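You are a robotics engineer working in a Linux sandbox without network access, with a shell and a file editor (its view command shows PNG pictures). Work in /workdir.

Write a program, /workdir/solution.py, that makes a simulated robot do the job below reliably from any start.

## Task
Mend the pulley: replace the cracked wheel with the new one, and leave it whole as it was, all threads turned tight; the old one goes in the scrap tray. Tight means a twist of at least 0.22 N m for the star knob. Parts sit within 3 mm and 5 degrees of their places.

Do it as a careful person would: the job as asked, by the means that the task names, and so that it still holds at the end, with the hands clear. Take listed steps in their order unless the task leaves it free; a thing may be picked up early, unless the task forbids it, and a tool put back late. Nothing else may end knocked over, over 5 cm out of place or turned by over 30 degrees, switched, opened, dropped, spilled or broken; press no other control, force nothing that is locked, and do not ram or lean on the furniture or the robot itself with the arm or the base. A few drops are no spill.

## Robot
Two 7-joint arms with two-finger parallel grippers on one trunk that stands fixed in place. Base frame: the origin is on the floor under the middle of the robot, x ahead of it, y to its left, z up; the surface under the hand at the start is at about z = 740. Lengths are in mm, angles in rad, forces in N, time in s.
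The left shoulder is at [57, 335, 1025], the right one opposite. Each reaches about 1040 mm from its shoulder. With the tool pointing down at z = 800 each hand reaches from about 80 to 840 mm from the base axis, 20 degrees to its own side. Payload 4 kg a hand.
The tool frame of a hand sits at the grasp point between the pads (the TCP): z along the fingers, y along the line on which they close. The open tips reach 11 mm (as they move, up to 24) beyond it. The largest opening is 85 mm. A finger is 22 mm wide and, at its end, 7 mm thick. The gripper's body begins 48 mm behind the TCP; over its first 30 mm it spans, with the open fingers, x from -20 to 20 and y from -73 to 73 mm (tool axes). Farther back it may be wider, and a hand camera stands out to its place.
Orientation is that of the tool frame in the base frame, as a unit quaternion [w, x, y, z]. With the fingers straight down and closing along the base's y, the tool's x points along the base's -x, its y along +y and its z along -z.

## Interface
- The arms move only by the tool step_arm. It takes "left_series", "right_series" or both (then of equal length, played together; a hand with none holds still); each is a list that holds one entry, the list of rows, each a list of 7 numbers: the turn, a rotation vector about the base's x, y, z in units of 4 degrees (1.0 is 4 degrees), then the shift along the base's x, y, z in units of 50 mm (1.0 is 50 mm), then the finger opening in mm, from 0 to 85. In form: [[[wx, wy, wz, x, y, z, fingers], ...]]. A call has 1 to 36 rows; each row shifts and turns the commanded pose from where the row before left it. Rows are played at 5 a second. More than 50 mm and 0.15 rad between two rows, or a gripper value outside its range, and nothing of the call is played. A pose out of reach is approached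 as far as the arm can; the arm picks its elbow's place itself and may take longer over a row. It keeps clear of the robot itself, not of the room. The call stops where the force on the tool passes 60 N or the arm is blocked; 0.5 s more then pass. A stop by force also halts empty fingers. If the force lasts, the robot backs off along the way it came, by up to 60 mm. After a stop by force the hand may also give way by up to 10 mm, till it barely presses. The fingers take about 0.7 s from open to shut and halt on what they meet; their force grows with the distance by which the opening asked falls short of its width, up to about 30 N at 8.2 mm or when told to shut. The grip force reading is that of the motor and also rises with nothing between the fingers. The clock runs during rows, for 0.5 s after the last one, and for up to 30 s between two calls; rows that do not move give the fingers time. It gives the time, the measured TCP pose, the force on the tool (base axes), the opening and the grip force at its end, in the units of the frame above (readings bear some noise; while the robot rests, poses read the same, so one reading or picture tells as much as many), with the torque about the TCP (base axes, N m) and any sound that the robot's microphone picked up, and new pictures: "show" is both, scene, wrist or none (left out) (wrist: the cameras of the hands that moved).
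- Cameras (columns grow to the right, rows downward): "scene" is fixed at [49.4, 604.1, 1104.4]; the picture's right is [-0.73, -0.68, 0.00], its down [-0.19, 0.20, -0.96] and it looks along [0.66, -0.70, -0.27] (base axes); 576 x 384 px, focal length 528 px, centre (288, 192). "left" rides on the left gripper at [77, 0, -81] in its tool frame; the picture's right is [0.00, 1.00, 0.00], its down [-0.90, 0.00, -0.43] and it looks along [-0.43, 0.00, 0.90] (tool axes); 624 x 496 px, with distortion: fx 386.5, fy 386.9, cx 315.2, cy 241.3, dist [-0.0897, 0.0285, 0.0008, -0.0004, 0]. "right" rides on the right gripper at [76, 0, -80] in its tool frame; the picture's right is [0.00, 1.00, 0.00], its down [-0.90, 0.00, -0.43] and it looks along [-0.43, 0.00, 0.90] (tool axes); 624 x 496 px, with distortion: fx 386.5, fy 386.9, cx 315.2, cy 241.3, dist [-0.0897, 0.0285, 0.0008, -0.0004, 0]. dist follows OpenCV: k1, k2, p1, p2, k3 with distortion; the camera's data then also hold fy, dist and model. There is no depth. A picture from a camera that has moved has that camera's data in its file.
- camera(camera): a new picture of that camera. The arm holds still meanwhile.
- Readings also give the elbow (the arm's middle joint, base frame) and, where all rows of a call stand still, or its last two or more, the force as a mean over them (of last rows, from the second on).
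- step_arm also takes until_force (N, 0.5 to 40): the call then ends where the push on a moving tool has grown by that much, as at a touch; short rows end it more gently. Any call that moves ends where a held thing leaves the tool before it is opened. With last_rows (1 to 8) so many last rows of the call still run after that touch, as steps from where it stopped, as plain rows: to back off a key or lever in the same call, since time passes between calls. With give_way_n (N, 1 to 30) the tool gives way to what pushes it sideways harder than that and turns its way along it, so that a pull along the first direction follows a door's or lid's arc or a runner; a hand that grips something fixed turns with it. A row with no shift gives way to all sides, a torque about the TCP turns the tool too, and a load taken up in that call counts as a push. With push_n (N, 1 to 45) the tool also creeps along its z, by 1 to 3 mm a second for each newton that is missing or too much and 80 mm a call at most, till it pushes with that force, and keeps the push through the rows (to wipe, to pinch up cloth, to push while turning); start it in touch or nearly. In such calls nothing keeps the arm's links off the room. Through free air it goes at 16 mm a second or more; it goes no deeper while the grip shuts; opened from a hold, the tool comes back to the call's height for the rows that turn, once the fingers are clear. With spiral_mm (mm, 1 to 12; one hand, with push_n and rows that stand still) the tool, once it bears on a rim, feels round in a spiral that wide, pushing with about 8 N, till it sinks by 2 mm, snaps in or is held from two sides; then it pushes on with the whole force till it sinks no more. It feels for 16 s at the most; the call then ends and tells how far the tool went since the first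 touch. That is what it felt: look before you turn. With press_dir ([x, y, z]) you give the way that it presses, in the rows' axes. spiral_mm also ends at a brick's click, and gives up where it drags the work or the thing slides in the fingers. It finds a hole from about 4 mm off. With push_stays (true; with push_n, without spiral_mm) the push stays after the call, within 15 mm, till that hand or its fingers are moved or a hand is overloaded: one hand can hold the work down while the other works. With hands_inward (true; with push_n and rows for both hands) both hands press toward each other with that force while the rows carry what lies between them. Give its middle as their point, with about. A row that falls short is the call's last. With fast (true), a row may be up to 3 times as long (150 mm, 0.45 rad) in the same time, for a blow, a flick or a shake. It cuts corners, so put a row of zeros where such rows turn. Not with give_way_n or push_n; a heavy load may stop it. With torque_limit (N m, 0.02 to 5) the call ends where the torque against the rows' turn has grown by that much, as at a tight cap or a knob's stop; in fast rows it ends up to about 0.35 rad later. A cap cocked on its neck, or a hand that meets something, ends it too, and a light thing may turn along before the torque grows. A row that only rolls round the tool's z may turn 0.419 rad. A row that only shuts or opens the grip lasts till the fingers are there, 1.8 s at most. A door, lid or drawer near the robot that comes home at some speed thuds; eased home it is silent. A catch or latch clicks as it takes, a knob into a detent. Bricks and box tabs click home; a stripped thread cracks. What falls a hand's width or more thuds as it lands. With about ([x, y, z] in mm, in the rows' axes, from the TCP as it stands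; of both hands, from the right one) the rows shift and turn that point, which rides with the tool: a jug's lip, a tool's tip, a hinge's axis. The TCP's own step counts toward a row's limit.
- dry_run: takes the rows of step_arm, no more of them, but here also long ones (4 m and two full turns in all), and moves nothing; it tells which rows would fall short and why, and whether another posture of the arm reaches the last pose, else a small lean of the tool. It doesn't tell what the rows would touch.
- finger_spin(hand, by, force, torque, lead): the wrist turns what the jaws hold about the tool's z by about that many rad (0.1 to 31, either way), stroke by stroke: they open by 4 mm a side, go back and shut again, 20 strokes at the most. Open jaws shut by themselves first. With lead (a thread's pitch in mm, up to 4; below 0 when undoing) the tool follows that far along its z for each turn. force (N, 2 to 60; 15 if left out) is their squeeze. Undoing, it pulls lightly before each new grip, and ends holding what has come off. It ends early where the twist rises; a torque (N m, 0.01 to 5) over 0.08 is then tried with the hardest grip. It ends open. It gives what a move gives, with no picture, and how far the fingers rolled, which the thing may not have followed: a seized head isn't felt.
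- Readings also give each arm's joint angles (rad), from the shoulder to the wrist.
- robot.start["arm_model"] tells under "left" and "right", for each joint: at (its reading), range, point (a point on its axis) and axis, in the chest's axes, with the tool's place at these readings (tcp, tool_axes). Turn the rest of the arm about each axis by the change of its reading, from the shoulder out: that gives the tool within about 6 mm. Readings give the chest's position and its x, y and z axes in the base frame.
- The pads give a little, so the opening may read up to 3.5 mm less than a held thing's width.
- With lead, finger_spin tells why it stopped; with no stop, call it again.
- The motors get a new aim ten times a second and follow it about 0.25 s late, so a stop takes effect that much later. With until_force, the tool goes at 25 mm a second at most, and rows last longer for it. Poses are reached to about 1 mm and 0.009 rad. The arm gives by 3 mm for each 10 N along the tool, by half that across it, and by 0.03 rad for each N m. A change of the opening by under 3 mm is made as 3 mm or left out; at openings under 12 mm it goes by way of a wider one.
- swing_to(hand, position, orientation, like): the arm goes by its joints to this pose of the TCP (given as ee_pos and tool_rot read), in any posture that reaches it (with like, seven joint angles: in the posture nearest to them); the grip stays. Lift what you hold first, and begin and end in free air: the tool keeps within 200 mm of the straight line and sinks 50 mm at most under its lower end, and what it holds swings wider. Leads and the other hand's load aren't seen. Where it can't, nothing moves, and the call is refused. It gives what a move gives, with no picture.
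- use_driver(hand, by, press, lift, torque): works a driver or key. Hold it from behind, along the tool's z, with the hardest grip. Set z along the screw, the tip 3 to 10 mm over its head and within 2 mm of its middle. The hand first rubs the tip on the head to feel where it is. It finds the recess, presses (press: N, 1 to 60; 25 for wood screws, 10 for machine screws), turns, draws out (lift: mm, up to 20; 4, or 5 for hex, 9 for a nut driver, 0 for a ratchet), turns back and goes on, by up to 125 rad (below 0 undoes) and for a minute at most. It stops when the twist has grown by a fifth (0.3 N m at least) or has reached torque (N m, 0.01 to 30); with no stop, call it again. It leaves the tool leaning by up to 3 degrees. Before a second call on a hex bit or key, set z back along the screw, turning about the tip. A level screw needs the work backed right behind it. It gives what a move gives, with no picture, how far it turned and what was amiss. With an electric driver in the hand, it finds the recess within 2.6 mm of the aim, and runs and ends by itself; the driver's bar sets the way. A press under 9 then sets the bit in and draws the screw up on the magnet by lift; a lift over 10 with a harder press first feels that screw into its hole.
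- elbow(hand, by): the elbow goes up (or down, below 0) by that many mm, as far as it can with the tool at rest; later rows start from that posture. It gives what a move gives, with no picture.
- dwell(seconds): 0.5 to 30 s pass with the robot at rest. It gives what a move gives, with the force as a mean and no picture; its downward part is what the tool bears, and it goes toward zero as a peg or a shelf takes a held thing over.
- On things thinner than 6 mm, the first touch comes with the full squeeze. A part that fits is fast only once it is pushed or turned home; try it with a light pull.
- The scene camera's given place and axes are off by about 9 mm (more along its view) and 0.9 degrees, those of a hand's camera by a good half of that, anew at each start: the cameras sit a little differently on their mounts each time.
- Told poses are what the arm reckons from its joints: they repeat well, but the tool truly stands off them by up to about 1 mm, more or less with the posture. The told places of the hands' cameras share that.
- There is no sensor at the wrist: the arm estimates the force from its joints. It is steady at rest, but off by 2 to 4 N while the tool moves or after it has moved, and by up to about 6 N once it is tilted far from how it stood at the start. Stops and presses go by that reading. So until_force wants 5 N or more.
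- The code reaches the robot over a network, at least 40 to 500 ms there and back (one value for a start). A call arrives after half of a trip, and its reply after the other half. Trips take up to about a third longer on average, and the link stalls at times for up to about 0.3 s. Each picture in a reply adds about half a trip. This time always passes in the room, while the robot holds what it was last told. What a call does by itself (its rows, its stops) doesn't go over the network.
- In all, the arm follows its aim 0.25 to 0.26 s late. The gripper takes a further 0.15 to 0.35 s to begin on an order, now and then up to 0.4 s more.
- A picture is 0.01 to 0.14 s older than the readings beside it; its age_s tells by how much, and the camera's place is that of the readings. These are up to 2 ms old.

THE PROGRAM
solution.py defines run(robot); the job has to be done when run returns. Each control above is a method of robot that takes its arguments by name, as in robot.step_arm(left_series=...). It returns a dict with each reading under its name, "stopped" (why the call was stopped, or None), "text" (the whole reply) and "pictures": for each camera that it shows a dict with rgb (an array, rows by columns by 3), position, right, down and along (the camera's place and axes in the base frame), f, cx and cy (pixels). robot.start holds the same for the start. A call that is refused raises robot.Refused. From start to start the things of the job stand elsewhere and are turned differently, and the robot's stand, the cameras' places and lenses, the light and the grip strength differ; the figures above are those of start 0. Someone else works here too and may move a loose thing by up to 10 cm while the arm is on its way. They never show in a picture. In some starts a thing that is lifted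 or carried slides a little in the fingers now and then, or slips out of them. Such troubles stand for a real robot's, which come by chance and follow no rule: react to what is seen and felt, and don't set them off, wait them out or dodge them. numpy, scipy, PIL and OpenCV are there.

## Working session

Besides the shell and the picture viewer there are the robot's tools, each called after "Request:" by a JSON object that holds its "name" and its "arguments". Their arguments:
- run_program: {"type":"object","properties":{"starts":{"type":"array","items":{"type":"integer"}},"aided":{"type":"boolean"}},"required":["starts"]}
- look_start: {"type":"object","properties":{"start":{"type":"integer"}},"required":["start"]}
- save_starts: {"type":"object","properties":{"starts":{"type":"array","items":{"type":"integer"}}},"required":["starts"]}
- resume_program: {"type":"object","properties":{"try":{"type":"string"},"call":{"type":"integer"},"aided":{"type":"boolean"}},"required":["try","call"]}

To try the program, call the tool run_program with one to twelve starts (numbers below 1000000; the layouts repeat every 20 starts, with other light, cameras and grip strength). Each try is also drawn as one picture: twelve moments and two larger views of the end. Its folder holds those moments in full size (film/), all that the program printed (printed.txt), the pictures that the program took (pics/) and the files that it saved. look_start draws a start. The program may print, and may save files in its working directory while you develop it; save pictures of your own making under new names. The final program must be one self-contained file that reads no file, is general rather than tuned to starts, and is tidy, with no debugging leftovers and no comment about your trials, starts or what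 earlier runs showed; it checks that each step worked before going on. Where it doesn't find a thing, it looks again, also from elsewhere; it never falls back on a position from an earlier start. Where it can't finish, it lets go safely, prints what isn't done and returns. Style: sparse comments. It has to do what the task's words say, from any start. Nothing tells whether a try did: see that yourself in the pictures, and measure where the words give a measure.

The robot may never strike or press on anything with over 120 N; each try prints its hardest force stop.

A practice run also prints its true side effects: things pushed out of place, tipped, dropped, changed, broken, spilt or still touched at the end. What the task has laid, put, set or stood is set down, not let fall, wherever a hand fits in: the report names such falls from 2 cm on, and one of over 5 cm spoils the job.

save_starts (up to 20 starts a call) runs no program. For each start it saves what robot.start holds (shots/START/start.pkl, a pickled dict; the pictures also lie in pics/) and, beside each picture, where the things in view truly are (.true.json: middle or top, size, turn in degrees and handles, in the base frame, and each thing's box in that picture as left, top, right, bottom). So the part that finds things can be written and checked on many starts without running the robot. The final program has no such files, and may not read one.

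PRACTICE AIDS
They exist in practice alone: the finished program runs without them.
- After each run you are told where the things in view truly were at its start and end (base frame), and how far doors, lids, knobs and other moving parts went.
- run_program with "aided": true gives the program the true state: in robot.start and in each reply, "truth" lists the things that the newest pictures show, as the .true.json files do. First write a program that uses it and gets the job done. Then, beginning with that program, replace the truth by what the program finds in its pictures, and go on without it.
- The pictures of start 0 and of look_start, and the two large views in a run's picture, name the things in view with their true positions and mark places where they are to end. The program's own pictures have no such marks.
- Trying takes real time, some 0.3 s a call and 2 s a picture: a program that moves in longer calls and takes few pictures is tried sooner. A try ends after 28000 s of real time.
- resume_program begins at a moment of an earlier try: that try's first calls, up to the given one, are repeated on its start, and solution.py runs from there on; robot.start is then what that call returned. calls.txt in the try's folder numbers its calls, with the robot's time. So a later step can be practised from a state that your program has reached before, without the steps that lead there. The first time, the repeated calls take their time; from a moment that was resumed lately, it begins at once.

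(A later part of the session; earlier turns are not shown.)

```bash
cd /workdir && cat > dev_truth.py <<'E'
import json,pickle,glob
def truth(s):
    out={}
    for f in sorted(glob.glob(f'shots/{s}/pics/*.true.json')):
        for t in json.load(open(f))['things']:
            key=(t['name'],tuple(t.get('centre',t.get('top',[0]))))
            out.setdefault(key,dict(t,cams=[]))['cams'].append(f.split('_')[-1][0])
    return sorted(out.values(),key=lambda t:t['name'])
if __name__=='__main__':
  for s in range(20):
    d=pickle.load(open(f'shots/{s}/start.pkl','rb'))
    print('==',s,d['left_ee_pos'],d['right_ee_pos'],d['chest position'],d['pictures']['scene']['position'])
    for t in truth(s):
        print('   ',t['name'],t.get('centre',t.get('top')),t['size'],t['yaw'],t.get('tilt'),t.get('foot_top_z'),''.join(t['cams']))
E
python3 dev_truth.py; python3 -c "
import numpy,scipy,cv2,PIL;print(numpy.__version__,scipy.__version__,cv2.__version__,PIL.__version__)"; python3 -c "import torch"; python3 -c "import matplotlib"; python3 -c "import sklearn"; which gcc g++
```

```text
== 0 [480.2, 256.0, 1089.5] [498.8, -214.3, 1058.0] [-0.1, 0.1, 1024.7] [  49.4  604.1 1104.4]
    cracked wheel [645.0, 32.0, 764.0] [90.0, 88.0, 32.0] -90.0 0 [748.0, 780.0] lrs
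    hanger [645.0, 90.0, 824.0] [145.0, 30.0, 42.0] -90.0 0 [803.0, 845.0] lrs
    locking comb [560.0, 545.0, 763.0] [6.0, 166.0, 46.0] 0.0 0 [740.0, 786.0] lrs
    pulley frame [645.0, 90.0, 780.0] [224.0, 50.0, 79.0] -90.0 0 [740.0, 819.0] lrs
    scrap tray [640.0, -200.0, 744.0] [129.0, 229.0] -90.0 None None lrs
    scrap tray [640.0, -200.0, 757.0] [135.0, 235.0, 35.0] -90.0 0 [740.0, 775.0] lrs
    side plate [645.0, 90.0, 796.0] [224.0, 50.0, 12.0] -90.0 0 [790.0, 802.0] lrs
    spacer [645.0, 148.0, 798.0] [24.0, 23.0, 9.0] -90.0 0 [794.0, 803.0] lrs
    spacer [645.0, 32.0, 798.0] [24.0, 23.0, 9.0] -90.0 0 [794.0, 803.0] lrs
    star knob [645.0, 148.0, 819.0] [35.0, 35.0, 24.0] -90.0 0 [807.0, 831.0] lrs
    star knob [645.0, 32.0, 819.0] [35.0, 35.0, 24.0] -90.0 0 [807.0, 831.0] lrs
    wheel [645.0, 148.0, 764.0] [90.0, 88.0, 32.0] -90.0 0 [748.0, 780.0] lrs
    wheel [643.0, 301.0, 756.0] [90.0, 88.0, 32.0] -154.0 0 [740.0, 772.0] lrs
== 1 [441.0, 318.8, 1064.8] [438.5, -139.3, 1046.9] [-0.0, 0.0, 1024.6] [ 496.7  833.6 1382.2]
    cracked wheel [695.0, 82.0, 764.0] [90.0, 88.0, 32.0] -90.0 0 [748.0, 780.0] lrs
    hanger [695.0, 140.0, 824.0] [145.0, 30.0, 42.0] -90.0 0 [803.0, 845.0] lrs
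    locking comb [610.0, 595.0, 763.0] [6.0, 166.0, 46.0] 0.0 0 [740.0, 786.0] lrs
    pulley frame [695.0, 140.0, 780.0] [224.0, 50.0, 79.0] -90.0 0 [740.0, 819.0] lrs
    scrap tray [690.0, -150.0, 744.0] [129.0, 229.0] -90.0 None None lrs
    scrap tray [690.0, -150.0, 757.0] [135.0, 235.0, 35.0] -90.0 0 [740.0, 775.0] lrs
    side plate [695.0, 140.0, 796.0] [224.0, 50.0, 12.0] -90.0 0 [790.0, 802.0] lrs
    spacer [695.0, 198.0, 798.0] [24.0, 23.0, 9.0] -90.0 0 [794.0, 803.0] lrs
    star knob [695.0, 198.0, 819.0] [35.0, 35.0, 24.0] -90.0 0 [807.0, 831.0] lrs
    star knob [695.0, 82.0, 819.0] [35.0, 35.0, 24.0] -90.0 0 [807.0, 831.0] lrs
    wheel [695.0, 198.0, 764.0] [90.0, 88.0, 32.0] -90.0 0 [748.0, 780.0] lrs
    wheel [755.0, 422.0, 756.0] [90.0, 88.0, 32.0] 42.0 0 [740.0, 772.0] lrs
== 2 [423.9, 178.4, 1062.1] [521.7, -151.5, 1035.3] [0.0, -0.1, 1024.8] [  92.   760.1 1132.1]
    cracked wheel [545.0, -18.0, 764.0] [90.0, 88.0, 32.0] -90.0 0 [748.0, 780.0] lrs
    hanger [545.0, 40.0, 824.0] [145.0, 30.0, 42.0] -90.0 0 [803.0, 845.0] lrs
    leaflet [818.0, -5.0, 873.0] [420.0, 193.0, 265.0] -77.0 0 [740.0, 1005.0] lrs
    locking comb [460.0, 495.0, 763.0] [6.0, 166.0, 46.0] 0.0 0 [740.0, 786.0] lrs
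    pulley frame [545.0, 40.0, 780.0] [224.0, 50.0, 79.0] -90.0 0 [740.0, 819.0] lrs
    scrap tray [540.0, -250.0, 744.0] [129.0, 229.0] -90.0 None None lrs
    scrap tray [540.0, -250.0, 757.0] [135.0, 235.0, 35.0] -90.0 0 [740.0, 775.0] lrs
    side plate [545.0, 40.0, 796.0] [224.0, 50.0, 12.0] -90.0 0 [790.0, 802.0] lrs
    spacer [545.0, 98.0, 798.0] [24.0, 23.0, 9.0] -90.0 0 [794.0, 803.0] lrs
    star knob [545.0, 98.0, 819.0] [35.0, 35.0, 24.0] -90.0 0 [807.0, 831.0] lrs
    star knob [545.0, -18.0, 819.0] [35.0, 35.0, 24.0] -90.0 0 [807.0, 831.0] lrs
    wheel [545.0, 98.0, 764.0] [90.0, 88.0, 32.0] -90.0 0 [748.0, 780.0] lrs
    wheel [615.0, 339.0, 756.0] [90.0, 88.0, 32.0] -117.0 0 [740.0, 772.0] lrs
== 3 [516.1, 270.1, 1038.5] [440.6, -132.5, 1093.3] [-0.1, -0.1, 1024.8] [-128.1  925.8 1159.3]
    cracked wheel [645.0, 32.0, 764.0] [90.0, 88.0, 32.0] -90.0 0 [748.0, 780.0] lrs
    hanger [645.0, 90.0, 824.0] [145.0, 30.0, 42.0] -90.0 0 [803.0, 845.0] lrs
    locking comb [560.0, 545.0, 763.0] [6.0, 166.0, 46.0] 0.0 0 [740.0, 786.0] lrs
    pulley frame [645.0, 90.0, 780.0] [224.0, 50.0, 79.0] -90.0 0 [740.0, 819.0] lrs
    scrap tray [640.0, -200.0, 744.0] [129.0, 229.0] -90.0 None None lrs
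    scrap tray [640.0, -200.0, 757.0] [135.0, 235.0, 35.0] -90.0 0 [740.0, 775.0] lrs
    side plate [645.0, 90.0, 796.0] [224.0, 50.0, 12.0] -90.0 0 [790.0, 802.0] lrs
    spacer [645.0, 148.0, 798.0] [24.0, 23.0, 9.0] -90.0 0 [794.0, 803.0] lrs
    spacer [645.0, 32.0, 798.0] [24.0, 23.0, 9.0] -90.0 0 [794.0, 803.0] lrs
    star knob [645.0, 148.0, 819.0] [35.0, 35.0, 24.0] -90.0 0 [807.0, 831.0] lrs
    star knob [645.0, 32.0, 819.0] [35.0, 35.0, 24.0] -90.0 0 [807.0, 831.0] lrs
    wheel [645.0, 148.0, 764.0] [90.0, 88.0, 32.0] -90.0 0 [748.0, 780.0] lrs
    wheel [650.0, 296.0, 756.0] [90.0, 88.0, 32.0] -171.0 0 [740.0, 772.0] lrs
== 4 [418.0, 190.9, 1070.4] [489.9, -236.0, 1048.8] [-0.0, 0.2, 1024.8] [  -6.3  642.7 1068.5]
    cracked wheel [595.0, -18.0, 764.0] [90.0, 88.0, 32.0] -90.0 0 [748.0, 780.0] lrs
    hanger [595.0, 40.0, 824.0] [145.0, 30.0, 42.0] -90.0 0 [803.0, 845.0] lrs
    locking comb [510.0, 495.0, 763.0] [6.0, 166.0, 46.0] 0.0 0 [740.0, 786.0] lrs
    pulley frame [595.0, 40.0, 780.0] [224.0, 50.0, 79.0] -90.0 0 [740.0, 819.0] lrs
    scrap tray [590.0, -250.0, 744.0] [129.0, 229.0] -90.0 None None lrs
    scrap tray [590.0, -250.0, 757.0] [135.0, 235.0, 35.0] -90.0 0 [740.0, 775.0] lrs
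    side plate [595.0, 40.0, 796.0] [224.0, 50.0, 12.0] -90.0 0 [790.0, 802.0] lrs
    spacer [595.0, 98.0, 798.0] [24.0, 23.0, 9.0] -90.0 0 [794.0, 803.0] lrs
    spacer [595.0, -18.0, 798.0] [24.0, 23.0, 9.0] -90.0 0 [794.0, 803.0] lrs
    star knob [595.0, 98.0, 819.0] [35.0, 35.0, 24.0] -90.0 0 [807.0, 831.0] lrs
    star knob [595.0, -18.0, 819.0] [35.0, 35.0, 24.0] -90.0 0 [807.0, 831.0] lrs
    wheel [595.0, 98.0, 764.0] [90.0, 88.0, 32.0] -90.0 0 [748.0, 780.0] lrs
    wheel [565.0, 264.0, 756.0] [90.0, 88.0, 32.0] -18.0 0 [740.0, 772.0] lrs
== 5 [499.9, 213.9, 1042.2] [530.7, -116.9, 999.0] [0.1, 0.0, 1024.8] [  29.8  676.9 1107.7]
    cracked wheel [645.0, 32.0, 764.0] [90.0, 88.0, 32.0] -90.0 0 [748.0, 780.0] lrs
    hanger [645.0, 90.0, 824.0] [145.0, 30.0, 42.0] -90.0 0 [803.0, 845.0] lrs
    leaflet [870.0, 209.0, 873.0] [420.0, 193.0, 265.0] -81.0 0 [740.0, 1005.0] lrs
    locking comb [560.0, 545.0, 763.0] [6.0, 166.0, 46.0] 0.0 0 [740.0, 786.0] lrs
    pulley frame [645.0, 90.0, 780.0] [224.0, 50.0, 79.0] -90.0 0 [740.0, 819.0] lrs
    scrap tray [640.0, -200.0, 744.0] [129.0, 229.0] -90.0 None None lrs
    scrap tray [640.0, -200.0, 757.0] [135.0, 235.0, 35.0] -90.0 0 [740.0, 775.0] lrs
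    side plate [645.0, 90.0, 796.0] [224.0, 50.0, 12.0] -90.0 0 [790.0, 802.0] lrs
    spacer [645.0, 148.0, 798.0] [24.0, 23.0, 9.0] -90.0 0 [794.0, 803.0] lrs
    spacer [645.0, 32.0, 798.0] [24.0, 23.0, 9.0] -90.0 0 [794.0, 803.0] lrs
    star knob [645.0, 148.0, 819.0] [35.0, 35.0, 24.0] -90.0 0 [807.0, 831.0] lrs
    star knob [645.0, 32.0, 819.0] [35.0, 35.0, 24.0] -90.0 0 [807.0, 831.0] lrs
    wheel [645.0, 148.0, 764.0] [90.0, 88.0, 32.0] -90.0 0 [748.0, 780.0] lrs
    wheel [636.0, 341.0, 756.0] [90.0, 88.0, 32.0] -42.0 0 [740.0, 772.0] lrs
== 6 [527.1, 338.9, 1015.2] [510.6, -186.3, 1027.1] [-0.1, -0.2, 1024.9] [ 377.2   49.3 1772.5]
    cracked wheel [595.0, 32.0, 764.0] [90.0, 88.0, 32.0] -90.0 0 [748.0, 780.0] lrs
    hanger [595.0, 90.0, 824.0] [145.0, 30.0, 42.0] -90.0 0 [803.0, 845.0] lrs
    leaflet [862.0, 174.0, 873.0] [420.0, 193.0, 265.0] -76.0 0 [740.0, 1005.0] lrs
    locking comb [510.0, 545.0, 763.0] [6.0, 166.0, 46.0] 0.0 0 [740.0, 786.0] lrs
    pulley frame [595.0, 90.0, 780.0] [224.0, 50.0, 79.0] -90.0 0 [740.0, 819.0] lrs
    scrap tray [590.0, -200.0, 744.0] [129.0, 229.0] -90.0 None None lrs
    scrap tray [590.0, -200.0, 757.0] [135.0, 235.0, 35.0] -90.0 0 [740.0, 775.0] lrs
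    side plate [595.0, 90.0, 796.0] [224.0, 50.0, 12.0] -90.0 0 [790.0, 802.0] lrs
    spacer [595.0, 148.0, 798.0] [24.0, 23.0, 9.0] -90.0 0 [794.0, 803.0] lrs
    spacer [595.0, 32.0, 798.0] [24.0, 23.0, 9.0] -90.0 0 [794.0, 803.0] lrs
    star knob [595.0, 148.0, 819.0] [35.0, 35.0, 24.0] -90.0 0 [807.0, 831.0] lrs
    star knob [595.0, 32.0, 819.0] [35.0, 35.0, 24.0] -90.0 0 [807.0, 831.0] lrs
    wheel [595.0, 148.0, 764.0] [90.0, 88.0, 32.0] -90.0 0 [748.0, 780.0] lrs
    wheel [624.0, 401.0, 756.0] [90.0, 88.0, 32.0] -134.0 0 [740.0, 772.0] lrs
== 7 [427.6, 168.7, 1081.6] [428.4, -167.5, 1073.4] [-0.1, 0.1, 1024.9] [ 345.1  527.  1494.6]
    cracked wheel [595.0, -68.0, 764.0] [90.0, 88.0, 32.0] -90.0 0 [748.0, 780.0] lrs
    hanger [595.0, -10.0, 824.0] [145.0, 30.0, 42.0] -90.0 0 [803.0, 845.0] lrs
    locking comb [510.0, 445.0, 763.0] [6.0, 166.0, 46.0] 0.0 0 [740.0, 786.0] lrs
    pulley frame [595.0, -10.0, 780.0] [224.0, 50.0, 79.0] -90.0 0 [740.0, 819.0] lrs
    scrap tray [590.0, -300.0, 744.0] [129.0, 229.0] -90.0 None None lrs
    scrap tray [590.0, -300.0, 757.0] [135.0, 235.0, 35.0] -90.0 0 [740.0, 775.0] lrs
    side plate [595.0, -10.0, 796.0] [224.0, 50.0, 12.0] -90.0 0 [790.0, 802.0] lrs
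    spacer [595.0, 48.0, 798.0] [24.0, 23.0, 9.0] -90.0 0 [794.0, 803.0] lrs
    spacer [595.0, -68.0, 798.0] [24.0, 23.0, 9.0] -90.0 0 [794.0, 803.0] lrs
    star knob [595.0, 48.0, 819.0] [35.0, 35.0, 24.0] -90.0 0 [807.0, 831.0] lrs
    star knob [595.0, -68.0, 819.0] [35.0, 35.0, 24.0] -90.0 0 [807.0, 831.0] lrs
    wheel [595.0, 48.0, 764.0] [90.0, 88.0, 32.0] -90.0 0 [748.0, 780.0] lrs
    wheel [552.0, 210.0, 756.0] [90.0, 88.0, 32.0] -144.0 0 [740.0, 772.0] lrs
== 8 [466.4, 278.5, 1009.5] [535.0, -95.0, 1022.1] [0.0, 0.2, 1024.7] [ 200.6 1071.5 1496.1]
    cracked wheel [695.0, 82.0, 764.0] [90.0, 88.0, 32.0] -90.0 0 [748.0, 780.0] lrs
    hanger [695.0, 140.0, 824.0] [145.0, 30.0, 42.0] -90.0 0 [803.0, 845.0] lrs
    locking comb [610.0, 595.0, 763.0] [6.0, 166.0, 46.0] 0.0 0 [740.0, 786.0] lrs
    pulley frame [695.0, 140.0, 780.0] [224.0, 50.0, 79.0] -90.0 0 [740.0, 819.0] lrs
    scrap tray [690.0, -150.0, 744.0] [129.0, 229.0] -90.0 None None lrs
    scrap tray [690.0, -150.0, 757.0] [135.0, 235.0, 35.0] -90.0 0 [740.0, 775.0] lrs
    side plate [695.0, 140.0, 796.0] [224.0, 50.0, 12.0] -90.0 0 [790.0, 802.0] lrs
    spacer [695.0, 198.0, 798.0] [24.0, 23.0, 9.0] -90.0 0 [794.0, 803.0] lrs
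    star knob [695.0, 198.0, 819.0] [35.0, 35.0, 24.0] -90.0 0 [807.0, 831.0] lrs
    star knob [695.0, 82.0, 819.0] [35.0, 35.0, 24.0] -90.0 0 [807.0, 831.0] lrs
    wheel [695.0, 198.0, 764.0] [90.0, 88.0, 32.0] -90.0 0 [748.0, 780.0] lrs
    wheel [674.0, 396.0, 756.0] [90.0, 88.0, 32.0] 106.0 0 [740.0, 772.0] lrs
== 9 [475.3, 262.4, 1081.0] [503.1, -205.2, 1057.6] [-0.0, -0.2, 1024.5] [ 1.9100e+02 -1.1000e+00  1.7036e+03]
    cracked wheel [595.0, -18.0, 764.0] [90.0, 88.0, 32.0] -90.0 0 [748.0, 780.0] lrs
    hanger [595.0, 40.0, 824.0] [145.0, 30.0, 42.0] -90.0 0 [803.0, 845.0] lrs
    leaflet [826.0, -14.0, 873.0] [420.0, 193.0, 265.0] -91.0 0 [740.0, 1005.0] lrs
    locking comb [510.0, 495.0, 763.0] [6.0, 166.0, 46.0] 0.0 0 [740.0, 786.0] lrs
    pulley frame [595.0, 40.0, 780.0] [224.0, 50.0, 79.0] -90.0 0 [740.0, 819.0] lrs
    scrap tray [590.0, -250.0, 744.0] [129.0, 229.0] -90.0 None None lrs
    scrap tray [590.0, -250.0, 757.0] [135.0, 235.0, 35.0] -90.0 0 [740.0, 775.0] lrs
    side plate [595.0, 40.0, 796.0] [224.0, 50.0, 12.0] -90.0 0 [790.0, 802.0] lrs
    spacer [595.0, 98.0, 798.0] [24.0, 23.0, 9.0] -90.0 0 [794.0, 803.0] lrs
    spacer [595.0, -18.0, 798.0] [24.0, 23.0, 9.0] -90.0 0 [794.0, 803.0] lrs
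    star knob [595.0, 98.0, 819.0] [35.0, 35.0, 24.0] -90.0 0 [807.0, 831.0] lrs
    star knob [595.0, -18.0, 819.0] [35.0, 35.0, 24.0] -90.0 0 [807.0, 831.0] lrs
    wheel [595.0, 98.0, 764.0] [90.0, 88.0, 32.0] -90.0 0 [748.0, 780.0] lrs
    wheel [672.0, 305.0, 756.0] [90.0, 88.0, 32.0] -81.0 0 [740.0, 772.0] lrs
== 10 [474.9, 264.9, 1039.2] [483.5, -248.5, 1016.0] [0.0, 0.1, 1024.9] [ 128.2 -329.4 1551.6]
    cracked wheel [595.0, -18.0, 764.0] [90.0, 88.0, 32.0] -90.0 0 [748.0, 780.0] lrs
    hanger [595.0, 40.0, 824.0] [145.0, 30.0, 42.0] -90.0 0 [803.0, 845.0] lrs
    leaflet [822.0, 63.0, 873.0] [420.0, 193.0, 265.0] -106.0 0 [740.0, 1005.0] lrs
    locking comb [510.0, 495.0, 763.0] [6.0, 166.0, 46.0] 0.0 0 [740.0, 786.0] lrs
    pulley frame [595.0, 40.0, 780.0] [224.0, 50.0, 79.0] -90.0 0 [740.0, 819.0] lrs
    scrap tray [590.0, -250.0, 744.0] [129.0, 229.0] -90.0 None None lrs
    scrap tray [590.0, -250.0, 757.0] [135.0, 235.0, 35.0] -90.0 0 [740.0, 775.0] lrs
    side plate [595.0, 40.0, 796.0] [224.0, 50.0, 12.0] -90.0 0 [790.0, 802.0] lrs
    spacer [595.0, 98.0, 798.0] [24.0, 23.0, 9.0] -90.0 0 [794.0, 803.0] lrs
    spacer [595.0, -18.0, 798.0] [24.0, 23.0, 9.0] -90.0 0 [794.0, 803.0] lrs
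    star knob [595.0, 98.0, 819.0] [35.0, 35.0, 24.0] -90.0 0 [807.0, 831.0] lrs
    star knob [595.0, -18.0, 819.0] [35.0, 35.0, 24.0] -90.0 0 [807.0, 831.0] lrs
    wheel [595.0, 98.0, 764.0] [90.0, 88.0, 32.0] -90.0 0 [748.0, 780.0] lrs
    wheel [563.0, 280.0, 756.0] [90.0, 88.0, 32.0] 5.0 0 [740.0, 772.0] lrs
== 11 [458.4, 350.2, 1082.0] [516.0, -170.9, 1009.0] [-0.0, 0.0, 1024.8] [ 388.4  562.1 1549.4]
    cracked wheel [695.0, 82.0, 764.0] [90.0, 88.0, 32.0] -90.0 0 [748.0, 780.0] lrs
    hanger [695.0, 140.0, 824.0] [145.0, 30.0, 42.0] -90.0 0 [803.0, 845.0] lrs
    locking comb [610.0, 595.0, 763.0] [6.0, 166.0, 46.0] 0.0 0 [740.0, 786.0] lrs
    pulley frame [695.0, 140.0, 780.0] [224.0, 50.0, 79.0] -90.0 0 [740.0, 819.0] lrs
    scrap tray [690.0, -150.0, 744.0] [129.0, 229.0] -90.0 None None lrs
    scrap tray [690.0, -150.0, 757.0] [135.0, 235.0, 35.0] -90.0 0 [740.0, 775.0] lrs
    side plate [695.0, 140.0, 796.0] [224.0, 50.0, 12.0] -90.0 0 [790.0, 802.0] lrs
    spacer [695.0, 198.0, 798.0] [24.0, 23.0, 9.0] -90.0 0 [794.0, 803.0] lrs
    spacer [695.0, 82.0, 798.0] [24.0, 23.0, 9.0] -90.0 0 [794.0, 803.0] lrs
    star knob [695.0, 198.0, 819.0] [35.0, 35.0, 24.0] -90.0 0 [807.0, 831.0] lrs
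    star knob [695.0, 82.0, 819.0] [35.0, 35.0, 24.0] -90.0 0 [807.0, 831.0] lrs
    wheel [695.0, 198.0, 764.0] [90.0, 88.0, 32.0] -90.0 0 [748.0, 780.0] lrs
    wheel [874.0, 371.0, 756.0] [90.0, 88.0, 32.0] -81.0 0 [740.0, 772.0] lrs
== 12 [494.8, 223.4, 1033.2] [411.4, -203.9, 1101.2] [0.2, -0.1, 1024.9] [ 248.4  956.1 1598.6]
    cracked wheel [645.0, -18.0, 764.0] [90.0, 88.0, 32.0] -90.0 0 [748.0, 780.0] lrs
    hanger [645.0, 40.0, 824.0] [145.0, 30.0, 42.0] -90.0 0 [803.0, 845.0] lrs
    locking comb [560.0, 495.0, 763.0] [6.0, 166.0, 46.0] 0.0 0 [740.0, 786.0] lrs
    pulley frame [645.0, 40.0, 780.0] [224.0, 50.0, 79.0] -90.0 0 [740.0, 819.0] lrs
    scrap tray [640.0, -250.0, 744.0] [129.0, 229.0] -90.0 None None lrs
    scrap tray [640.0, -250.0, 757.0] [135.0, 235.0, 35.0] -90.0 0 [740.0, 775.0] lrs
    side plate [645.0, 40.0, 796.0] [224.0, 50.0, 12.0] -90.0 0 [790.0, 802.0] lrs
    spacer [645.0, 98.0, 798.0] [24.0, 23.0, 9.0] -90.0 0 [794.0, 803.0] lrs
    spacer [645.0, -18.0, 798.0] [24.0, 23.0, 9.0] -90.0 0 [794.0, 803.0] lrs
    star knob [645.0, 98.0, 819.0] [35.0, 35.0, 24.0] -90.0 0 [807.0, 831.0] lrs
    star knob [645.0, -18.0, 819.0] [35.0, 35.0, 24.0] -90.0 0 [807.0, 831.0] lrs
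    wheel [645.0, 98.0, 764.0] [90.0, 88.0, 32.0] -90.0 0 [748.0, 780.0] lrs
    wheel [576.0, 327.0, 756.0] [90.0, 88.0, 32.0] -179.0 0 [740.0, 772.0] lrs
== 13 [407.8, 212.8, 1091.7] [487.5, -240.7, 1051.8] [-0.1, 0.0, 1024.7] [ 333.4  712.1 1473.8]
    cracked wheel [595.0, -18.0, 764.0] [90.0, 88.0, 32.0] -90.0 0 [748.0, 780.0] lrs
    hanger [595.0, 40.0, 824.0] [145.0, 30.0, 42.0] -90.0 0 [803.0, 845.0] lrs
    locking comb [510.0, 495.0, 763.0] [6.0, 166.0, 46.0] 0.0 0 [740.0, 786.0] lrs
    pulley frame [595.0, 40.0, 780.0] [224.0, 50.0, 79.0] -90.0 0 [740.0, 819.0] lrs
    scrap tray [590.0, -250.0, 744.0] [129.0, 229.0] -90.0 None None lrs
    scrap tray [590.0, -250.0, 757.0] [135.0, 235.0, 35.0] -90.0 0 [740.0, 775.0] lrs
    side plate [595.0, 40.0, 796.0] [224.0, 50.0, 12.0] -90.0 0 [790.0, 802.0] lrs
    spacer [595.0, 98.0, 798.0] [24.0, 23.0, 9.0] -90.0 0 [794.0, 803.0] lrs
    spacer [595.0, -18.0, 798.0] [24.0, 23.0, 9.0] -90.0 0 [794.0, 803.0] lrs
    star knob [595.0, 98.0, 819.0] [35.0, 35.0, 24.0] -90.0 0 [807.0, 831.0] lrs
    star knob [595.0, -18.0, 819.0] [35.0, 35.0, 24.0] -90.0 0 [807.0, 831.0] lrs
    wheel [595.0, 98.0, 764.0] [90.0, 88.0, 32.0] -90.0 0 [748.0, 780.0] lrs
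    wheel [621.0, 374.0, 756.0] [90.0, 88.0, 32.0] -106.0 0 [740.0, 772.0] lrs
== 14 [533.3, 266.7, 1015.4] [446.8, -109.4, 1065.5] [-0.0, -0.1, 1024.7] [  46.7  971.8 1511.2]
    cracked wheel [695.0, 82.0, 764.0] [90.0, 88.0, 32.0] -90.0 0 [748.0, 780.0] lrs
    hanger [695.0, 140.0, 824.0] [145.0, 30.0, 42.0] -90.0 0 [803.0, 845.0] lrs
    locking comb [610.0, 595.0, 763.0] [6.0, 166.0, 46.0] 0.0 0 [740.0, 786.0] lrs
    pulley frame [695.0, 140.0, 780.0] [224.0, 50.0, 79.0] -90.0 0 [740.0, 819.0] lrs
    scrap tray [690.0, -150.0, 744.0] [129.0, 229.0] -90.0 None None lrs
    scrap tray [690.0, -150.0, 757.0] [135.0, 235.0, 35.0] -90.0 0 [740.0, 775.0] lrs
    side plate [695.0, 140.0, 796.0] [224.0, 50.0, 12.0] -90.0 0 [790.0, 802.0] lrs
    spacer [695.0, 198.0, 798.0] [24.0, 23.0, 9.0] -90.0 0 [794.0, 803.0] lrs
    spacer [695.0, 82.0, 798.0] [24.0, 23.0, 9.0] -90.0 0 [794.0, 803.0] lrs
    star knob [695.0, 198.0, 819.0] [35.0, 35.0, 24.0] -90.0 0 [807.0, 831.0] lrs
    star knob [695.0, 82.0, 819.0] [35.0, 35.0, 24.0] -90.0 0 [807.0, 831.0] lrs
    wheel [695.0, 198.0, 764.0] [90.0, 88.0, 32.0] -90.0 0 [748.0, 780.0] lrs
    wheel [567.0, 398.0, 756.0] [90.0, 88.0, 32.0] -96.0 0 [740.0, 772.0] lrs
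== 15 [443.4, 122.8, 1096.8] [505.0, -201.2, 1030.9] [0.1, -0.0, 1024.8] [ 244.5  963.5 2008.2]
    cracked wheel [695.0, -68.0, 764.0] [90.0, 88.0, 32.0] -90.0 0 [748.0, 780.0] lrs
    hanger [695.0, -10.0, 824.0] [145.0, 30.0, 42.0] -90.0 0 [803.0, 845.0] lrs
    pulley frame [695.0, -10.0, 780.0] [224.0, 50.0, 79.0] -90.0 0 [740.0, 819.0] lrs
    scrap tray [690.0, -300.0, 744.0] [129.0, 229.0] -90.0 None None lrs
    scrap tray [690.0, -300.0, 757.0] [135.0, 235.0, 35.0] -90.0 0 [740.0, 775.0] lrs
    side plate [695.0, -10.0, 796.0] [224.0, 50.0, 12.0] -90.0 0 [790.0, 802.0] lrs
    spacer [695.0, 48.0, 798.0] [24.0, 23.0, 9.0] -90.0 0 [794.0, 803.0] lrs
    spacer [695.0, -68.0, 798.0] [24.0, 23.0, 9.0] -90.0 0 [794.0, 803.0] lrs
    star knob [695.0, 48.0, 819.0] [35.0, 35.0, 24.0] -90.0 0 [807.0, 831.0] lrs
    star knob [695.0, -68.0, 819.0] [35.0, 35.0, 24.0] -90.0 0 [807.0, 831.0] lrs
    wheel [695.0, 48.0, 764.0] [90.0, 88.0, 32.0] -90.0 0 [748.0, 780.0] lrs
    wheel [758.0, 176.0, 756.0] [90.0, 88.0, 32.0] 172.0 0 [740.0, 772.0] lrs
== 16 [421.0, 186.3, 1073.0] [520.9, -155.1, 998.1] [0.1, 0.0, 1024.6] [ 106.7 -425.6 1541.8]
    cracked wheel [545.0, -18.0, 764.0] [90.0, 88.0, 32.0] -90.0 0 [748.0, 780.0] lrs
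    hanger [545.0, 40.0, 824.0] [145.0, 30.0, 42.0] -90.0 0 [803.0, 845.0] lrs
    leaflet [707.0, 117.0, 873.0] [420.0, 193.0, 265.0] -89.0 0 [740.0, 1005.0] lrs
    locking comb [460.0, 495.0, 763.0] [6.0, 166.0, 46.0] 0.0 0 [740.0, 786.0] lrs
    pulley frame [545.0, 40.0, 780.0] [224.0, 50.0, 79.0] -90.0 0 [740.0, 819.0] lrs
    scrap tray [540.0, -250.0, 744.0] [129.0, 229.0] -90.0 None None lrs
    scrap tray [540.0, -250.0, 757.0] [135.0, 235.0, 35.0] -90.0 0 [740.0, 775.0] lrs
    side plate [545.0, 40.0, 796.0] [224.0, 50.0, 12.0] -90.0 0 [790.0, 802.0] lrs
    spacer [545.0, 98.0, 798.0] [24.0, 23.0, 9.0] -90.0 0 [794.0, 803.0] lrs
    spacer [545.0, -18.0, 798.0] [24.0, 23.0, 9.0] -90.0 0 [794.0, 803.0] lrs
    star knob [545.0, 98.0, 819.0] [35.0, 35.0, 24.0] -90.0 0 [807.0, 831.0] lrs
    star knob [545.0, -18.0, 819.0] [35.0, 35.0, 24.0] -90.0 0 [807.0, 831.0] lrs
    wheel [545.0, 98.0, 764.0] [90.0, 88.0, 32.0] -90.0 0 [748.0, 780.0] lrs
    wheel [403.0, 172.0, 756.0] [90.0, 88.0, 32.0] 77.0 0 [740.0, 772.0] lrs
== 17 [494.3, 225.7, 1004.0] [496.1, -221.1, 1033.4] [0.1, 0.0, 1024.8] [ 332.2  -70.9 1718.6]
    cracked wheel [695.0, -18.0, 764.0] [90.0, 88.0, 32.0] -90.0 0 [748.0, 780.0] lrs
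    hanger [695.0, 40.0, 824.0] [145.0, 30.0, 42.0] -90.0 0 [803.0, 845.0] lrs
    leaflet [892.0, 131.0, 873.0] [420.0, 193.0, 265.0] -86.0 0 [740.0, 1005.0] lrs
    locking comb [610.0, 495.0, 763.0] [6.0, 166.0, 46.0] 0.0 0 [740.0, 786.0] lrs
    pulley frame [695.0, 40.0, 780.0] [224.0, 50.0, 79.0] -90.0 0 [740.0, 819.0] lrs
    scrap tray [690.0, -250.0, 744.0] [129.0, 229.0] -90.0 None None lrs
    scrap tray [690.0, -250.0, 757.0] [135.0, 235.0, 35.0] -90.0 0 [740.0, 775.0] lrs
    side plate [695.0, 40.0, 796.0] [224.0, 50.0, 12.0] -90.0 0 [790.0, 802.0] lrs
    spacer [695.0, 98.0, 798.0] [24.0, 23.0, 9.0] -90.0 0 [794.0, 803.0] lrs
    spacer [695.0, -18.0, 798.0] [24.0, 23.0, 9.0] -90.0 0 [794.0, 803.0] lrs
    star knob [695.0, 98.0, 819.0] [35.0, 35.0, 24.0] -90.0 0 [807.0, 831.0] lrs
    star knob [695.0, -18.0, 819.0] [35.0, 35.0, 24.0] -90.0 0 [807.0, 831.0] lrs
    wheel [695.0, 98.0, 764.0] [90.0, 88.0, 32.0] -90.0 0 [748.0, 780.0] lrs
    wheel [691.0, 290.0, 756.0] [90.0, 88.0, 32.0] -6.0 0 [740.0, 772.0] lrs
== 18 [465.6, 280.2, 1024.0] [453.9, -74.5, 1093.8] [-0.1, -0.1, 1024.7] [ 137.7  769.7 1069.8]
    cracked wheel [695.0, 82.0, 764.0] [90.0, 88.0, 32.0] -90.0 0 [748.0, 780.0] lrs
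    hanger [695.0, 140.0, 824.0] [145.0, 30.0, 42.0] -90.0 0 [803.0, 845.0] lrs
    locking comb [610.0, 595.0, 763.0] [6.0, 166.0, 46.0] 0.0 0 [740.0, 786.0] lrs
    pulley frame [695.0, 140.0, 780.0] [224.0, 50.0, 79.0] -90.0 0 [740.0, 819.0] lrs
    scrap tray [690.0, -150.0, 744.0] [129.0, 229.0] -90.0 None None lrs
    scrap tray [690.0, -150.0, 757.0] [135.0, 235.0, 35.0] -90.0 0 [740.0, 775.0] lrs
    side plate [695.0, 140.0, 796.0] [224.0, 50.0, 12.0] -90.0 0 [790.0, 802.0] lrs
    spacer [695.0, 198.0, 798.0] [24.0, 23.0, 9.0] -90.0 0 [794.0, 803.0] lrs
    spacer [695.0, 82.0, 798.0] [24.0, 23.0, 9.0] -90.0 0 [794.0, 803.0] lrs
    star knob [695.0, 198.0, 819.0] [35.0, 35.0, 24.0] -90.0 0 [807.0, 831.0] lrs
    star knob [695.0, 82.0, 819.0] [35.0, 35.0, 24.0] -90.0 0 [807.0, 831.0] lrs
    wheel [695.0, 198.0, 764.0] [90.0, 88.0, 32.0] -90.0 0 [748.0, 780.0] lrs
    wheel [696.0, 402.0, 756.0] [90.0, 88.0, 32.0] -35.0 0 [740.0, 772.0] lrs
== 19 [429.1, 165.8, 1069.4] [427.6, -168.4, 1057.8] [0.2, 0.1, 1024.8] [   6.6  598.  1108.9]
    cracked wheel [595.0, -18.0, 764.0] [90.0, 88.0, 32.0] -90.0 0 [748.0, 780.0] lrs
    hanger [595.0, 40.0, 824.0] [145.0, 30.0, 42.0] -90.0 0 [803.0, 845.0] lrs
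    pulley frame [595.0, 40.0, 780.0] [224.0, 50.0, 79.0] -90.0 0 [740.0, 819.0] lrs
    scrap tray [590.0, -250.0, 744.0] [129.0, 229.0] -90.0 None None lrs
    scrap tray [590.0, -250.0, 757.0] [135.0, 235.0, 35.0] -90.0 0 [740.0, 775.0] lrs
    side plate [595.0, 40.0, 796.0] [224.0, 50.0, 12.0] -90.0 0 [790.0, 802.0] lrs
    spacer [595.0, 98.0, 798.0] [24.0, 23.0, 9.0] -90.0 0 [794.0, 803.0] lrs
    spacer [595.0, -18.0, 798.0] [24.0, 23.0, 9.0] -90.0 0 [794.0, 803.0] lrs
    star knob [595.0, 98.0, 819.0] [35.0, 35.0, 24.0] -90.0 0 [807.0, 831.0] lrs
    star knob [595.0, -18.0, 819.0] [35.0, 35.0, 24.0] -90.0 0 [807.0, 831.0] lrs
    wheel [595.0, 98.0, 764.0] [90.0, 88.0, 32.0] -90.0 0 [748.0, 780.0] lrs
    wheel [609.0, 269.0, 756.0] [90.0, 88.0, 32.0] -98.0 0 [740.0, 772.0] lrs
2.3.5 1.16.1 4.12.0 12.3.0Traceback (most recent call last):
  File "<string>", line 1, in <module>
    import torch
ModuleNotFoundError: No module named 'torch'
Traceback (most recent call last):
  File "<string>", line 1, in <module>
    import matplotlib
ModuleNotFoundError: No module named 'matplotlib'
Traceback (most recent call last):
  File "<string>", line 1, in <module>
    import sklearn
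ModuleNotFoundError: No module named 'sklearn'
which: no gcc in (/usr/local/sbin:/usr/local/bin:/usr/sbin:/usr/bin:/sbin:/bin)
which: no g++ in (/usr/local/sbin:/usr/local/bin:/usr/sbin:/usr/bin:/sbin:/bin)
```

```bash
cd /workdir && mkdir -p view && cat > dev_mont.py <<'E'
import pickle,cv2,numpy as np
for g in range(5):
    rows=[]
    for s in range(g*4,g*4+4):
        d=pickle.load(open(f'shots/{s}/start.pkl','rb'))
        p=d['pictures']
        sc=cv2.resize(p['scene']['rgb'],(744,496))
        r=np.hstack([sc,p['right']['rgb'],p['left']['rgb']]).copy()
        cv2.putText(r,str(s),(10,30),0,1,(255,255,0),2)
        rows.append(r)
    cv2.imwrite(f'view/m{g}.jpg',np.vstack(rows)[...,::-1],[1,90])
E
python3 dev_mont.py
```

```text
(no output)
```

View /workdir/view/m0.jpg

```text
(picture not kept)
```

View /workdir/view/m2.jpg

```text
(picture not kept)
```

View /workdir/view/m4.jpg

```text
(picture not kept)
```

```bash
cd /workdir && cat > lib0.py <<'E'
import numpy as np, cv2, json, pickle
from scipy.spatial.transform import Rotation as Rot

DOWN = Rot.from_quat([0, 1, 0, 0])
def ori(yaw=0.0, pitch=0.0):
    """yaw about base z; pitch > 0 leans the fingers forward (away from the camera side)"""
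    return Rot.from_euler('z', yaw, degrees=True) * Rot.from_euler('y', -pitch, degrees=True) * DOWN

class Arm:
    def __init__(s, robot, side):
        s.robot, s.side = robot, side
        s.grip = 85.0
        s.take(robot.start)
        s.grip = 85.0 if s.width > 84 else (0 if s.r[side+'_grasp_force']>5 else s.width)
    def take(s, r):
        s.r = r
        s.p = np.array(r[s.side + '_ee_pos'], float)
        w, x, y, z = r[s.side + '_tool_rot']
        s.R = Rot.from_quat([x, y, z, w])
        s.f = np.array(r[s.side + '_wrist_force'], float)
        s.tq = np.array(r[s.side + '_wrist_torque'], float)
        s.width = r[s.side + '_gripper_width']
        return r
    def rows(s, rows, **kw):
        r = s.take(s.robot.step_arm(**{s.side + '_series': [[list(map(float, x)) for x in rows]]}, **kw))
        if r['stopped']: print('   stopped:', r['stopped'])
        return r
    def go(s, p, R=None, grip=None, step=40, hold=0, **kw):
        if grip is not None: s.grip = grip
        d = np.asarray(p, float) - s.p
        w = np.zeros(3) if R is None else (R * s.R.inv()).as_rotvec()
        n = int(max(1, np.ceil(np.linalg.norm(d) / step), np.ceil(np.linalg.norm(w) / 0.13)))
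        row = list(np.degrees(w) / 4 / n) + list(d / 50 / n) + [s.grip]
        rows = [row] * n + [[0]*6+[s.grip]]*hold
        while rows:
            r = s.rows(rows[:36], **kw); rows = rows[36:]
            if r['stopped']: break
        return r
    def by(s, d, **kw): return s.go(s.p + d, **kw)
    def fingers(s, g, **kw):
        s.grip = g
        return s.rows([[0]*6+[g]], **kw)
    def log(s, tag):
        print(tag, 't', s.r['time'], 'p', s.p, 'rot', np.round(np.degrees((s.R*DOWN.inv()).as_rotvec()),2), 'f', s.f, 'tq', s.tq, 'w', s.width, 'gf', s.r[s.side+'_grasp_force'], 'q', s.r[s.side+'_joint angles'])
    def look(s, name, cam=None):
        cam = cam or s.side
        r = s.robot.camera(camera=cam)
        pic = r['pictures'][cam]
        pickle.dump(dict(pic=pic, p=s.p, R=s.R.as_matrix(), truth=r.get('truth'), width=s.width), open(name + '.pkl', 'wb'))
        return r
def things(r):
    t = r['truth']
    return t['things'] if isinstance(t, dict) else t
def show_truth(r):
    for t in things(r): print('     ', {k:v for k,v in t.items() if k!='box'})
E
cat > exp.py <<'E'
def run(robot):
    print(robot.start['truth'])
    L, R = Arm(robot,'left'), Arm(robot,'right')
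    c = np.array([645,90,0.])
    L.go([643,301,830], ori()); L.log('a'); r=L.look('wheel_top'); print(r['text'])
    L.go([600,301,800], ori(0,40)); L.log('a'); L.look('wheel_side')
    L.go([580,301,800], ori(0,55)); L.log('a'); L.look('wheel_side2')
    L.go([540,301,860], ori(0,40))
    L.go([560,90,810], ori(0,45)); L.log('a'); r=L.look('pul_side'); show_truth(r)
    L.go([575,35,810], ori(0,45)); L.log('a'); r=L.look('pul_side2'); show_truth(r)
    L.go([560,90,900], ori(0,0)); L.log('a'); L.look('pul_a')
    L.go([645,90,880], ori(0,0)); L.log('a'); L.look('pul_b')
    L.go([760,150,960], ori(0,25)); L.log('a'); L.look('leaf')
    L.go([740,130,900], ori(0,25)); L.log('a'); L.look('leaf2')
    print(L.r['text'])
E
cat lib0.py exp.py > solution.py
```

```text
(no output)
```

Request:
{"name": "run_program", "arguments": {"starts": [0], "aided": true}}

```text
start 0: the program ran to its end; ended at 21 s after 19 calls; force stops 0; side effects: none; picture: runs/002_start0/film.png
truly, at the start (base frame, mm): side plate middle [645.0, 90.0, 796.0], turned -90.0 degrees; hanger middle [645.0, 90.0, 824.0], turned -90.0 degrees; wheel middle [645.0, 148.0, 764.0], turned -90.0 degrees; spacer middle [645.0, 148.0, 798.0], turned -90.0 degrees; wheel middle [643.0, 301.0, 756.0], turned -154.0 degrees; spacer middle [645.0, 32.0, 798.0], turned -90.0 degrees; star knob middle [645.0, 148.0, 819.0], turned -90.0 degrees; star knob middle [645.0, 32.0, 819.0], turned -90.0 degrees; cracked wheel middle [645.0, 32.0, 764.0], turned -90.0 degrees; scrap tray top [640.0, -200.0, 744.0], turned -90.0 degrees; scrap tray middle [640.0, -200.0, 757.0], turned -90.0 degrees; pulley frame middle [645.0, 90.0, 780.0], turned -90.0 degrees; locking comb middle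 [560.0, 545.0, 763.0], turned 0.0 degrees
truly, at the end (base frame, mm): side plate middle [645.0, 90.0, 796.0], turned -90.0 degrees; hanger middle [645.0, 90.0, 824.0], turned -90.0 degrees; wheel middle [645.0, 148.0, 764.0], turned -90.0 degrees; spacer middle [645.0, 148.0, 798.0], turned -90.0 degrees; wheel middle [643.0, 301.0, 756.0], turned -154.0 degrees; spacer middle [645.0, 32.0, 798.0], turned -90.0 degrees; star knob middle [645.0, 148.0, 819.0], turned -90.0 degrees; star knob middle [645.0, 32.0, 819.0], turned -90.0 degrees; cracked wheel middle [645.0, 32.0, 764.0], turned -90.0 degrees; scrap tray top [640.0, -200.0, 744.0], turned -90.0 degrees; pulley frame middle [645.0, 90.0, 780.0], turned -90.0 degrees; leaflet middle [936.0, 106.0, 873.0], turned -80.0 degrees; scrap tray middle [640.0, -200.0, 757.0], turned -90.0 degrees
98.0], 'size': [24.0, 23.0, 9.0], 'yaw': -90.0, 'tilt': 0, 'foot_top_z': [794.0, 803.0]}
      {'name': 'star knob', 'centre': [645.0, 148.0, 819.0], 'size': [35.0, 35.0, 24.0], 'yaw': -90.0, 'tilt': 0, 'foot_top_z': [807.0, 831.0]}
      {'name': 'star knob', 'centre': [645.0, 32.0, 819.0], 'size': [35.0, 35.0, 24.0], 'yaw': -90.0, 'tilt': 0, 'foot_top_z': [807.0, 831.0]}
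      {'name': 'cracked wheel', 'centre': [645.0, 32.0, 764.0], 'size': [90.0, 88.0, 32.0], 'yaw': -90.0, 'tilt': 0, 'foot_top_z': [748.0, 780.0]}
      {'name': 'scrap tray', 'top': [640.0, -200.0, 744.0], 'size': [129.0, 229.0], 'yaw': -90.0}
      {'name': 'pulley frame', 'centre': [645.0, 90.0, 780.0], 'size': [224.0, 50.0, 79.0], 'yaw': -90.0, 'tilt': 0, 'foot_top_z': [740.0, 819.0]}
      {'name': 'scrap tray', 'centre': [640.0, -200.0, 757.0], 'size': [135.0, 235.0, 35.0], 'yaw': -90.0, 'tilt': 0, 'foot_top_z': [740.0, 775.0]}
      {'name': 'leaflet', 'centre': [936.0, 106.0, 873.0], 'size': [420.0, 193.0, 265.0], 'yaw': -80.0, 'tilt': 0, 'foot_top_z': [740.0, 1005.0]}
a t 14.9 p [559.7  89.1 901.2] rot [-0.23 -0.11 -0.11] f [ 1.4 -0.2 -0.4] tq [0.28 0.19 0.28] w 85.2 gf 0.1 q [-0.082, 1.042, -1.26, 1.293, 0.974, 1.45, 2.053]
a t 16.5 p [644.6  90.7 878.8] rot [0. 0. 0.] f [-0.9  2.7  0.6] tq [-0.3  -0.1   0.29] w 85.2 gf 0.0 q [0.016, 1.171, -1.204, 0.939, 1.035, 1.534, 2.272]
a t 18.8 p [760.  148.7 959.9] rot [  0.   -24.96   0.12] f [-0.4  2.3 -0.3] tq [-0.25 -0.05  0.  ] w 85.2 gf 0.1 q [-0.113, 1.04, -1.185, 1.04, 1.255, 1.255, 2.269]
a t 20.9 p [740.3 131.3 900.6] rot [  0.   -24.96   0.12] f [1.6 3.  2.1] tq [-0.28  0.39 -0.08] w 85.2 gf 0.0 q [-0.113, 1.077, -1.141, 1.197, 1.325, 1.154, 2.11]
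time: 20.9
left_ee_pos: [740.3, 131.3, 900.6]
left_tool_rot: [0.216, -0.001, 0.976, 0.0]
left_wrist_force: [1.6, 3.0, 2.1]
left_wrist_torque: [-0.28, 0.39, -0.08]
left_gripper_width: 85.2
left_grasp_force: 0.0
left_joint angles: [-0.113, 1.077, -1.141, 1.197, 1.325, 1.154, 2.11]
left_elbow: [424.0, 380.0, 1228.9]
right_ee_pos: [498.8, -214.3, 1058.0]
right_tool_rot: [-0.001, 0.0, 1.0, 0.0]
right_wrist_force: [0.2, 1.8, -0.9]
right_wrist_torque: [-0.17, -0.03, -0.04]
right_gripper_width: 85.2
right_grasp_force: 0.2
right_joint angles: [-0.227, 0.452, -0.768, 1.368, 0.309, 1.447, 2.613]
right_elbow: [233.0, -377.0, 1404.8]
left joints allow a turn about the tool's z of: [0.873, -6.283]
chest position: [-0.1, 0.1, 1024.7]
chest axes: [[1.0, 0.0, 0.0], [0.0, 1.0, 0.0], [0.0, 0.0, 1.0]]
```

```bash
cd /workdir && ls runs/002_start0 runs/002_start0/pics; cat runs/002_start0/calls.txt | cut -c1-200 | head -8; grep -v name runs/002_start0/printed.txt | head -30 | cut -c1-220; cat > dev_m.py <<'E'
import sys,pickle,cv2,numpy as np
# usage: dev_m.py out cols scale files...
out,cols,sc=sys.argv[1],int(sys.argv[2]),float(sys.argv[3])
ims=[]
for f in sys.argv[4:]:
    crop=None
    if ':' in f: f,c=f.split(':'); crop=list(map(int,c.split(',')))
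    im=pickle.load(open(f,'rb'))['pic']['rgb'][...,::-1] if f.endswith('pkl') else cv2.imread(f)
    g=200/np.percentile(im,97)
    im=(255*np.clip(im*g/255,0,1)**0.75).astype(np.uint8)
    if crop: im=im[crop[1]:crop[3],crop[0]:crop[2]]
    im=cv2.resize(im,None,fx=sc,fy=sc,interpolation=cv2.INTER_CUBIC if sc>1 else cv2.INTER_AREA)
    cv2.putText(im,f.split('/')[-1][:-4],(4,14),0,0.5,(0,255,255),1)
    ims.append(im)
h=max(i.shape[0] for i in ims);w=max(i.shape[1] for i in ims)
M=np.zeros((h*-(-len(ims)//cols),w*cols,3),np.uint8)
for k,i in enumerate(ims): M[k//cols*h:k//cols*h+i.shape[0],k%cols*w:k%cols*w+i.shape[1]]=i
cv2.imwrite('/workdir/view/'+out+'.png',M)
E
cd runs/002_start0; python3 ../../dev_m.py a 3 1 wheel_top.pkl wheel_side.pkl wheel_side2.pkl pul_side.pkl pul_side2.pkl pul_b.pkl  pul_a.pkl leaf.pkl leaf2.pkl
```

```text
runs/002_start0:
calls.txt
film
film.png
leaf.pkl
leaf2.pkl
pics
printed.txt
pul_a.pkl
pul_b.pkl
pul_side.pkl
pul_side2.pkl
solution.py
wheel_side.pkl
wheel_side2.pkl
wheel_top.pkl

runs/002_start0/pics:
000_left.json
000_left.png
000_right.json
000_right.png
000_scene.json
000_scene.png
002_left.json
002_left.png
005_left.json
005_left.png
007_left.json
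007_left.png
010_left.json
010_left.png
013_left.json
013_left.png
015_left.json
015_left.png
017_left.json
017_left.png
020_left.json
020_left.png
022_left.json
022_left.png
1 3.0 s step_arm
2 3.1 s camera
3 6.5 s step_arm
4 6.6 s camera
5 8.0 s step_arm
6 8.1 s camera
7 9.4 s step_arm
8 11.4 s step_arm
a t 3.0 p [643.8 300.6 830.4] rot [ 0.11  0.11 -0.23] f [ 0.4  0.  -0.2] tq [-0.16  0.02  0.02] w 85.2 gf 0.0 q [-0.326, 1.007, -0.824, 1.244, 0.731, 1.19, 2.625]
taken
a t 6.5 p [600.  302.  799.5] rot [ -0.35 -39.99   0.35] f [-0.6  3.7  2.5] tq [-0.56  0.34 -0.17] w 85.2 gf 0.0 q [-0.501, 0.937, -0.845, 2.194, 2.354, 0.792, 1.002]
a t 8.0 p [579.4 300.4 800.2] rot [  0.   -55.03  -0.12] f [-1.2  2.3  2.9] tq [-0.23  0.26 -0.1 ] w 85.2 gf 0.2 q [-0.476, 1.155, -0.815, 2.421, 2.789, 1.347, 0.744]
a t 11.4 p [558.8  89.1 809.3] rot [ -0.12 -44.92   0.24] f [0.7 4.3 2.6] tq [-0.54  0.43 -0.25] w 85.2 gf 0.0 q [0.112, 1.012, -0.899, 2.103, 2.093, 1.206, 0.771]
a t 12.6 p [576.   35.8 810.3] rot [  0.   -44.77  -0.12] f [-2.   3.   3.2] tq [-0.24  0.12 -0.15] w 85.2 gf 0.0 q [0.215, 1.037, -0.887, 1.941, 2.011, 1.185, 0.862]
a t 14.9 p [559.7  89.1 901.2] rot [-0.23 -0.11 -0.11] f [ 1.4 -0.2 -0.4] tq [0.28 0.19 0.28] w 85.2 gf 0.1 q [-0.082, 1.042, -1.26, 1.293, 0.974, 1.45, 2.053]
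a t 16.5 p [644.6  90.7 878.8] rot [0. 0. 0.] f [-0.9  2.7  0.6] tq [-0.3  -0.1   0.29] w 85.2 gf 0.0 q [0.016, 1.171, -1.204, 0.939, 1.035, 1.534, 2.272]
a t 18.8 p [760.  148.7 959.9] rot [  0.   -24.96   0.12] f [-0.4  2.3 -0.3] tq [-0.25 -0.05  0.  ] w 85.2 gf 0.1 q [-0.113, 1.04, -1.185, 1.04, 1.255, 1.255, 2.269]
a t 20.9 p [740.3 131.3 900.6] rot [  0.   -24.96   0.12] f [1.6 3.  2.1] tq [-0.28  0.39 -0.08] w 85.2 gf 0.0 q [-0.113, 1.077, -1.141, 1.197, 1.325, 1.154, 2.11]
time: 20.9
left_ee_pos: [740.3, 131.3, 900.6]
left_tool_rot: [0.216, -0.001, 0.976, 0.0]
left_wrist_force: [1.6, 3.0, 2.1]
left_wrist_torque: [-0.28, 0.39, -0.08]
left_gripper_width: 85.2
left_grasp_force: 0.0
left_joint angles: [-0.113, 1.077, -1.141, 1.197, 1.325, 1.154, 2.11]
left_elbow: [424.0, 380.0, 1228.9]
right_ee_pos: [498.8, -214.3, 1058.0]
right_tool_rot: [-0.001, 0.0, 1.0, 0.0]
right_wrist_force: [0.2, 1.8, -0.9]
right_wrist_torque: [-0.17, -0.03, -0.04]
right_gripper_width: 85.2
right_grasp_force: 0.2
right_joint angles: [-0.227, 0.452, -0.768, 1.368, 0.309, 1.447, 2.613]
right_elbow: [233.0, -377.0, 1404.8]
left joints allow a turn about the tool's z of: [0.873, -6.283]
chest position: [-0.1, 0.1, 1024.7]
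chest axes: [[1.0, 0.0, 0.0], [0.0, 1.0, 0.0], [0.0, 0.0, 1.0]]
```

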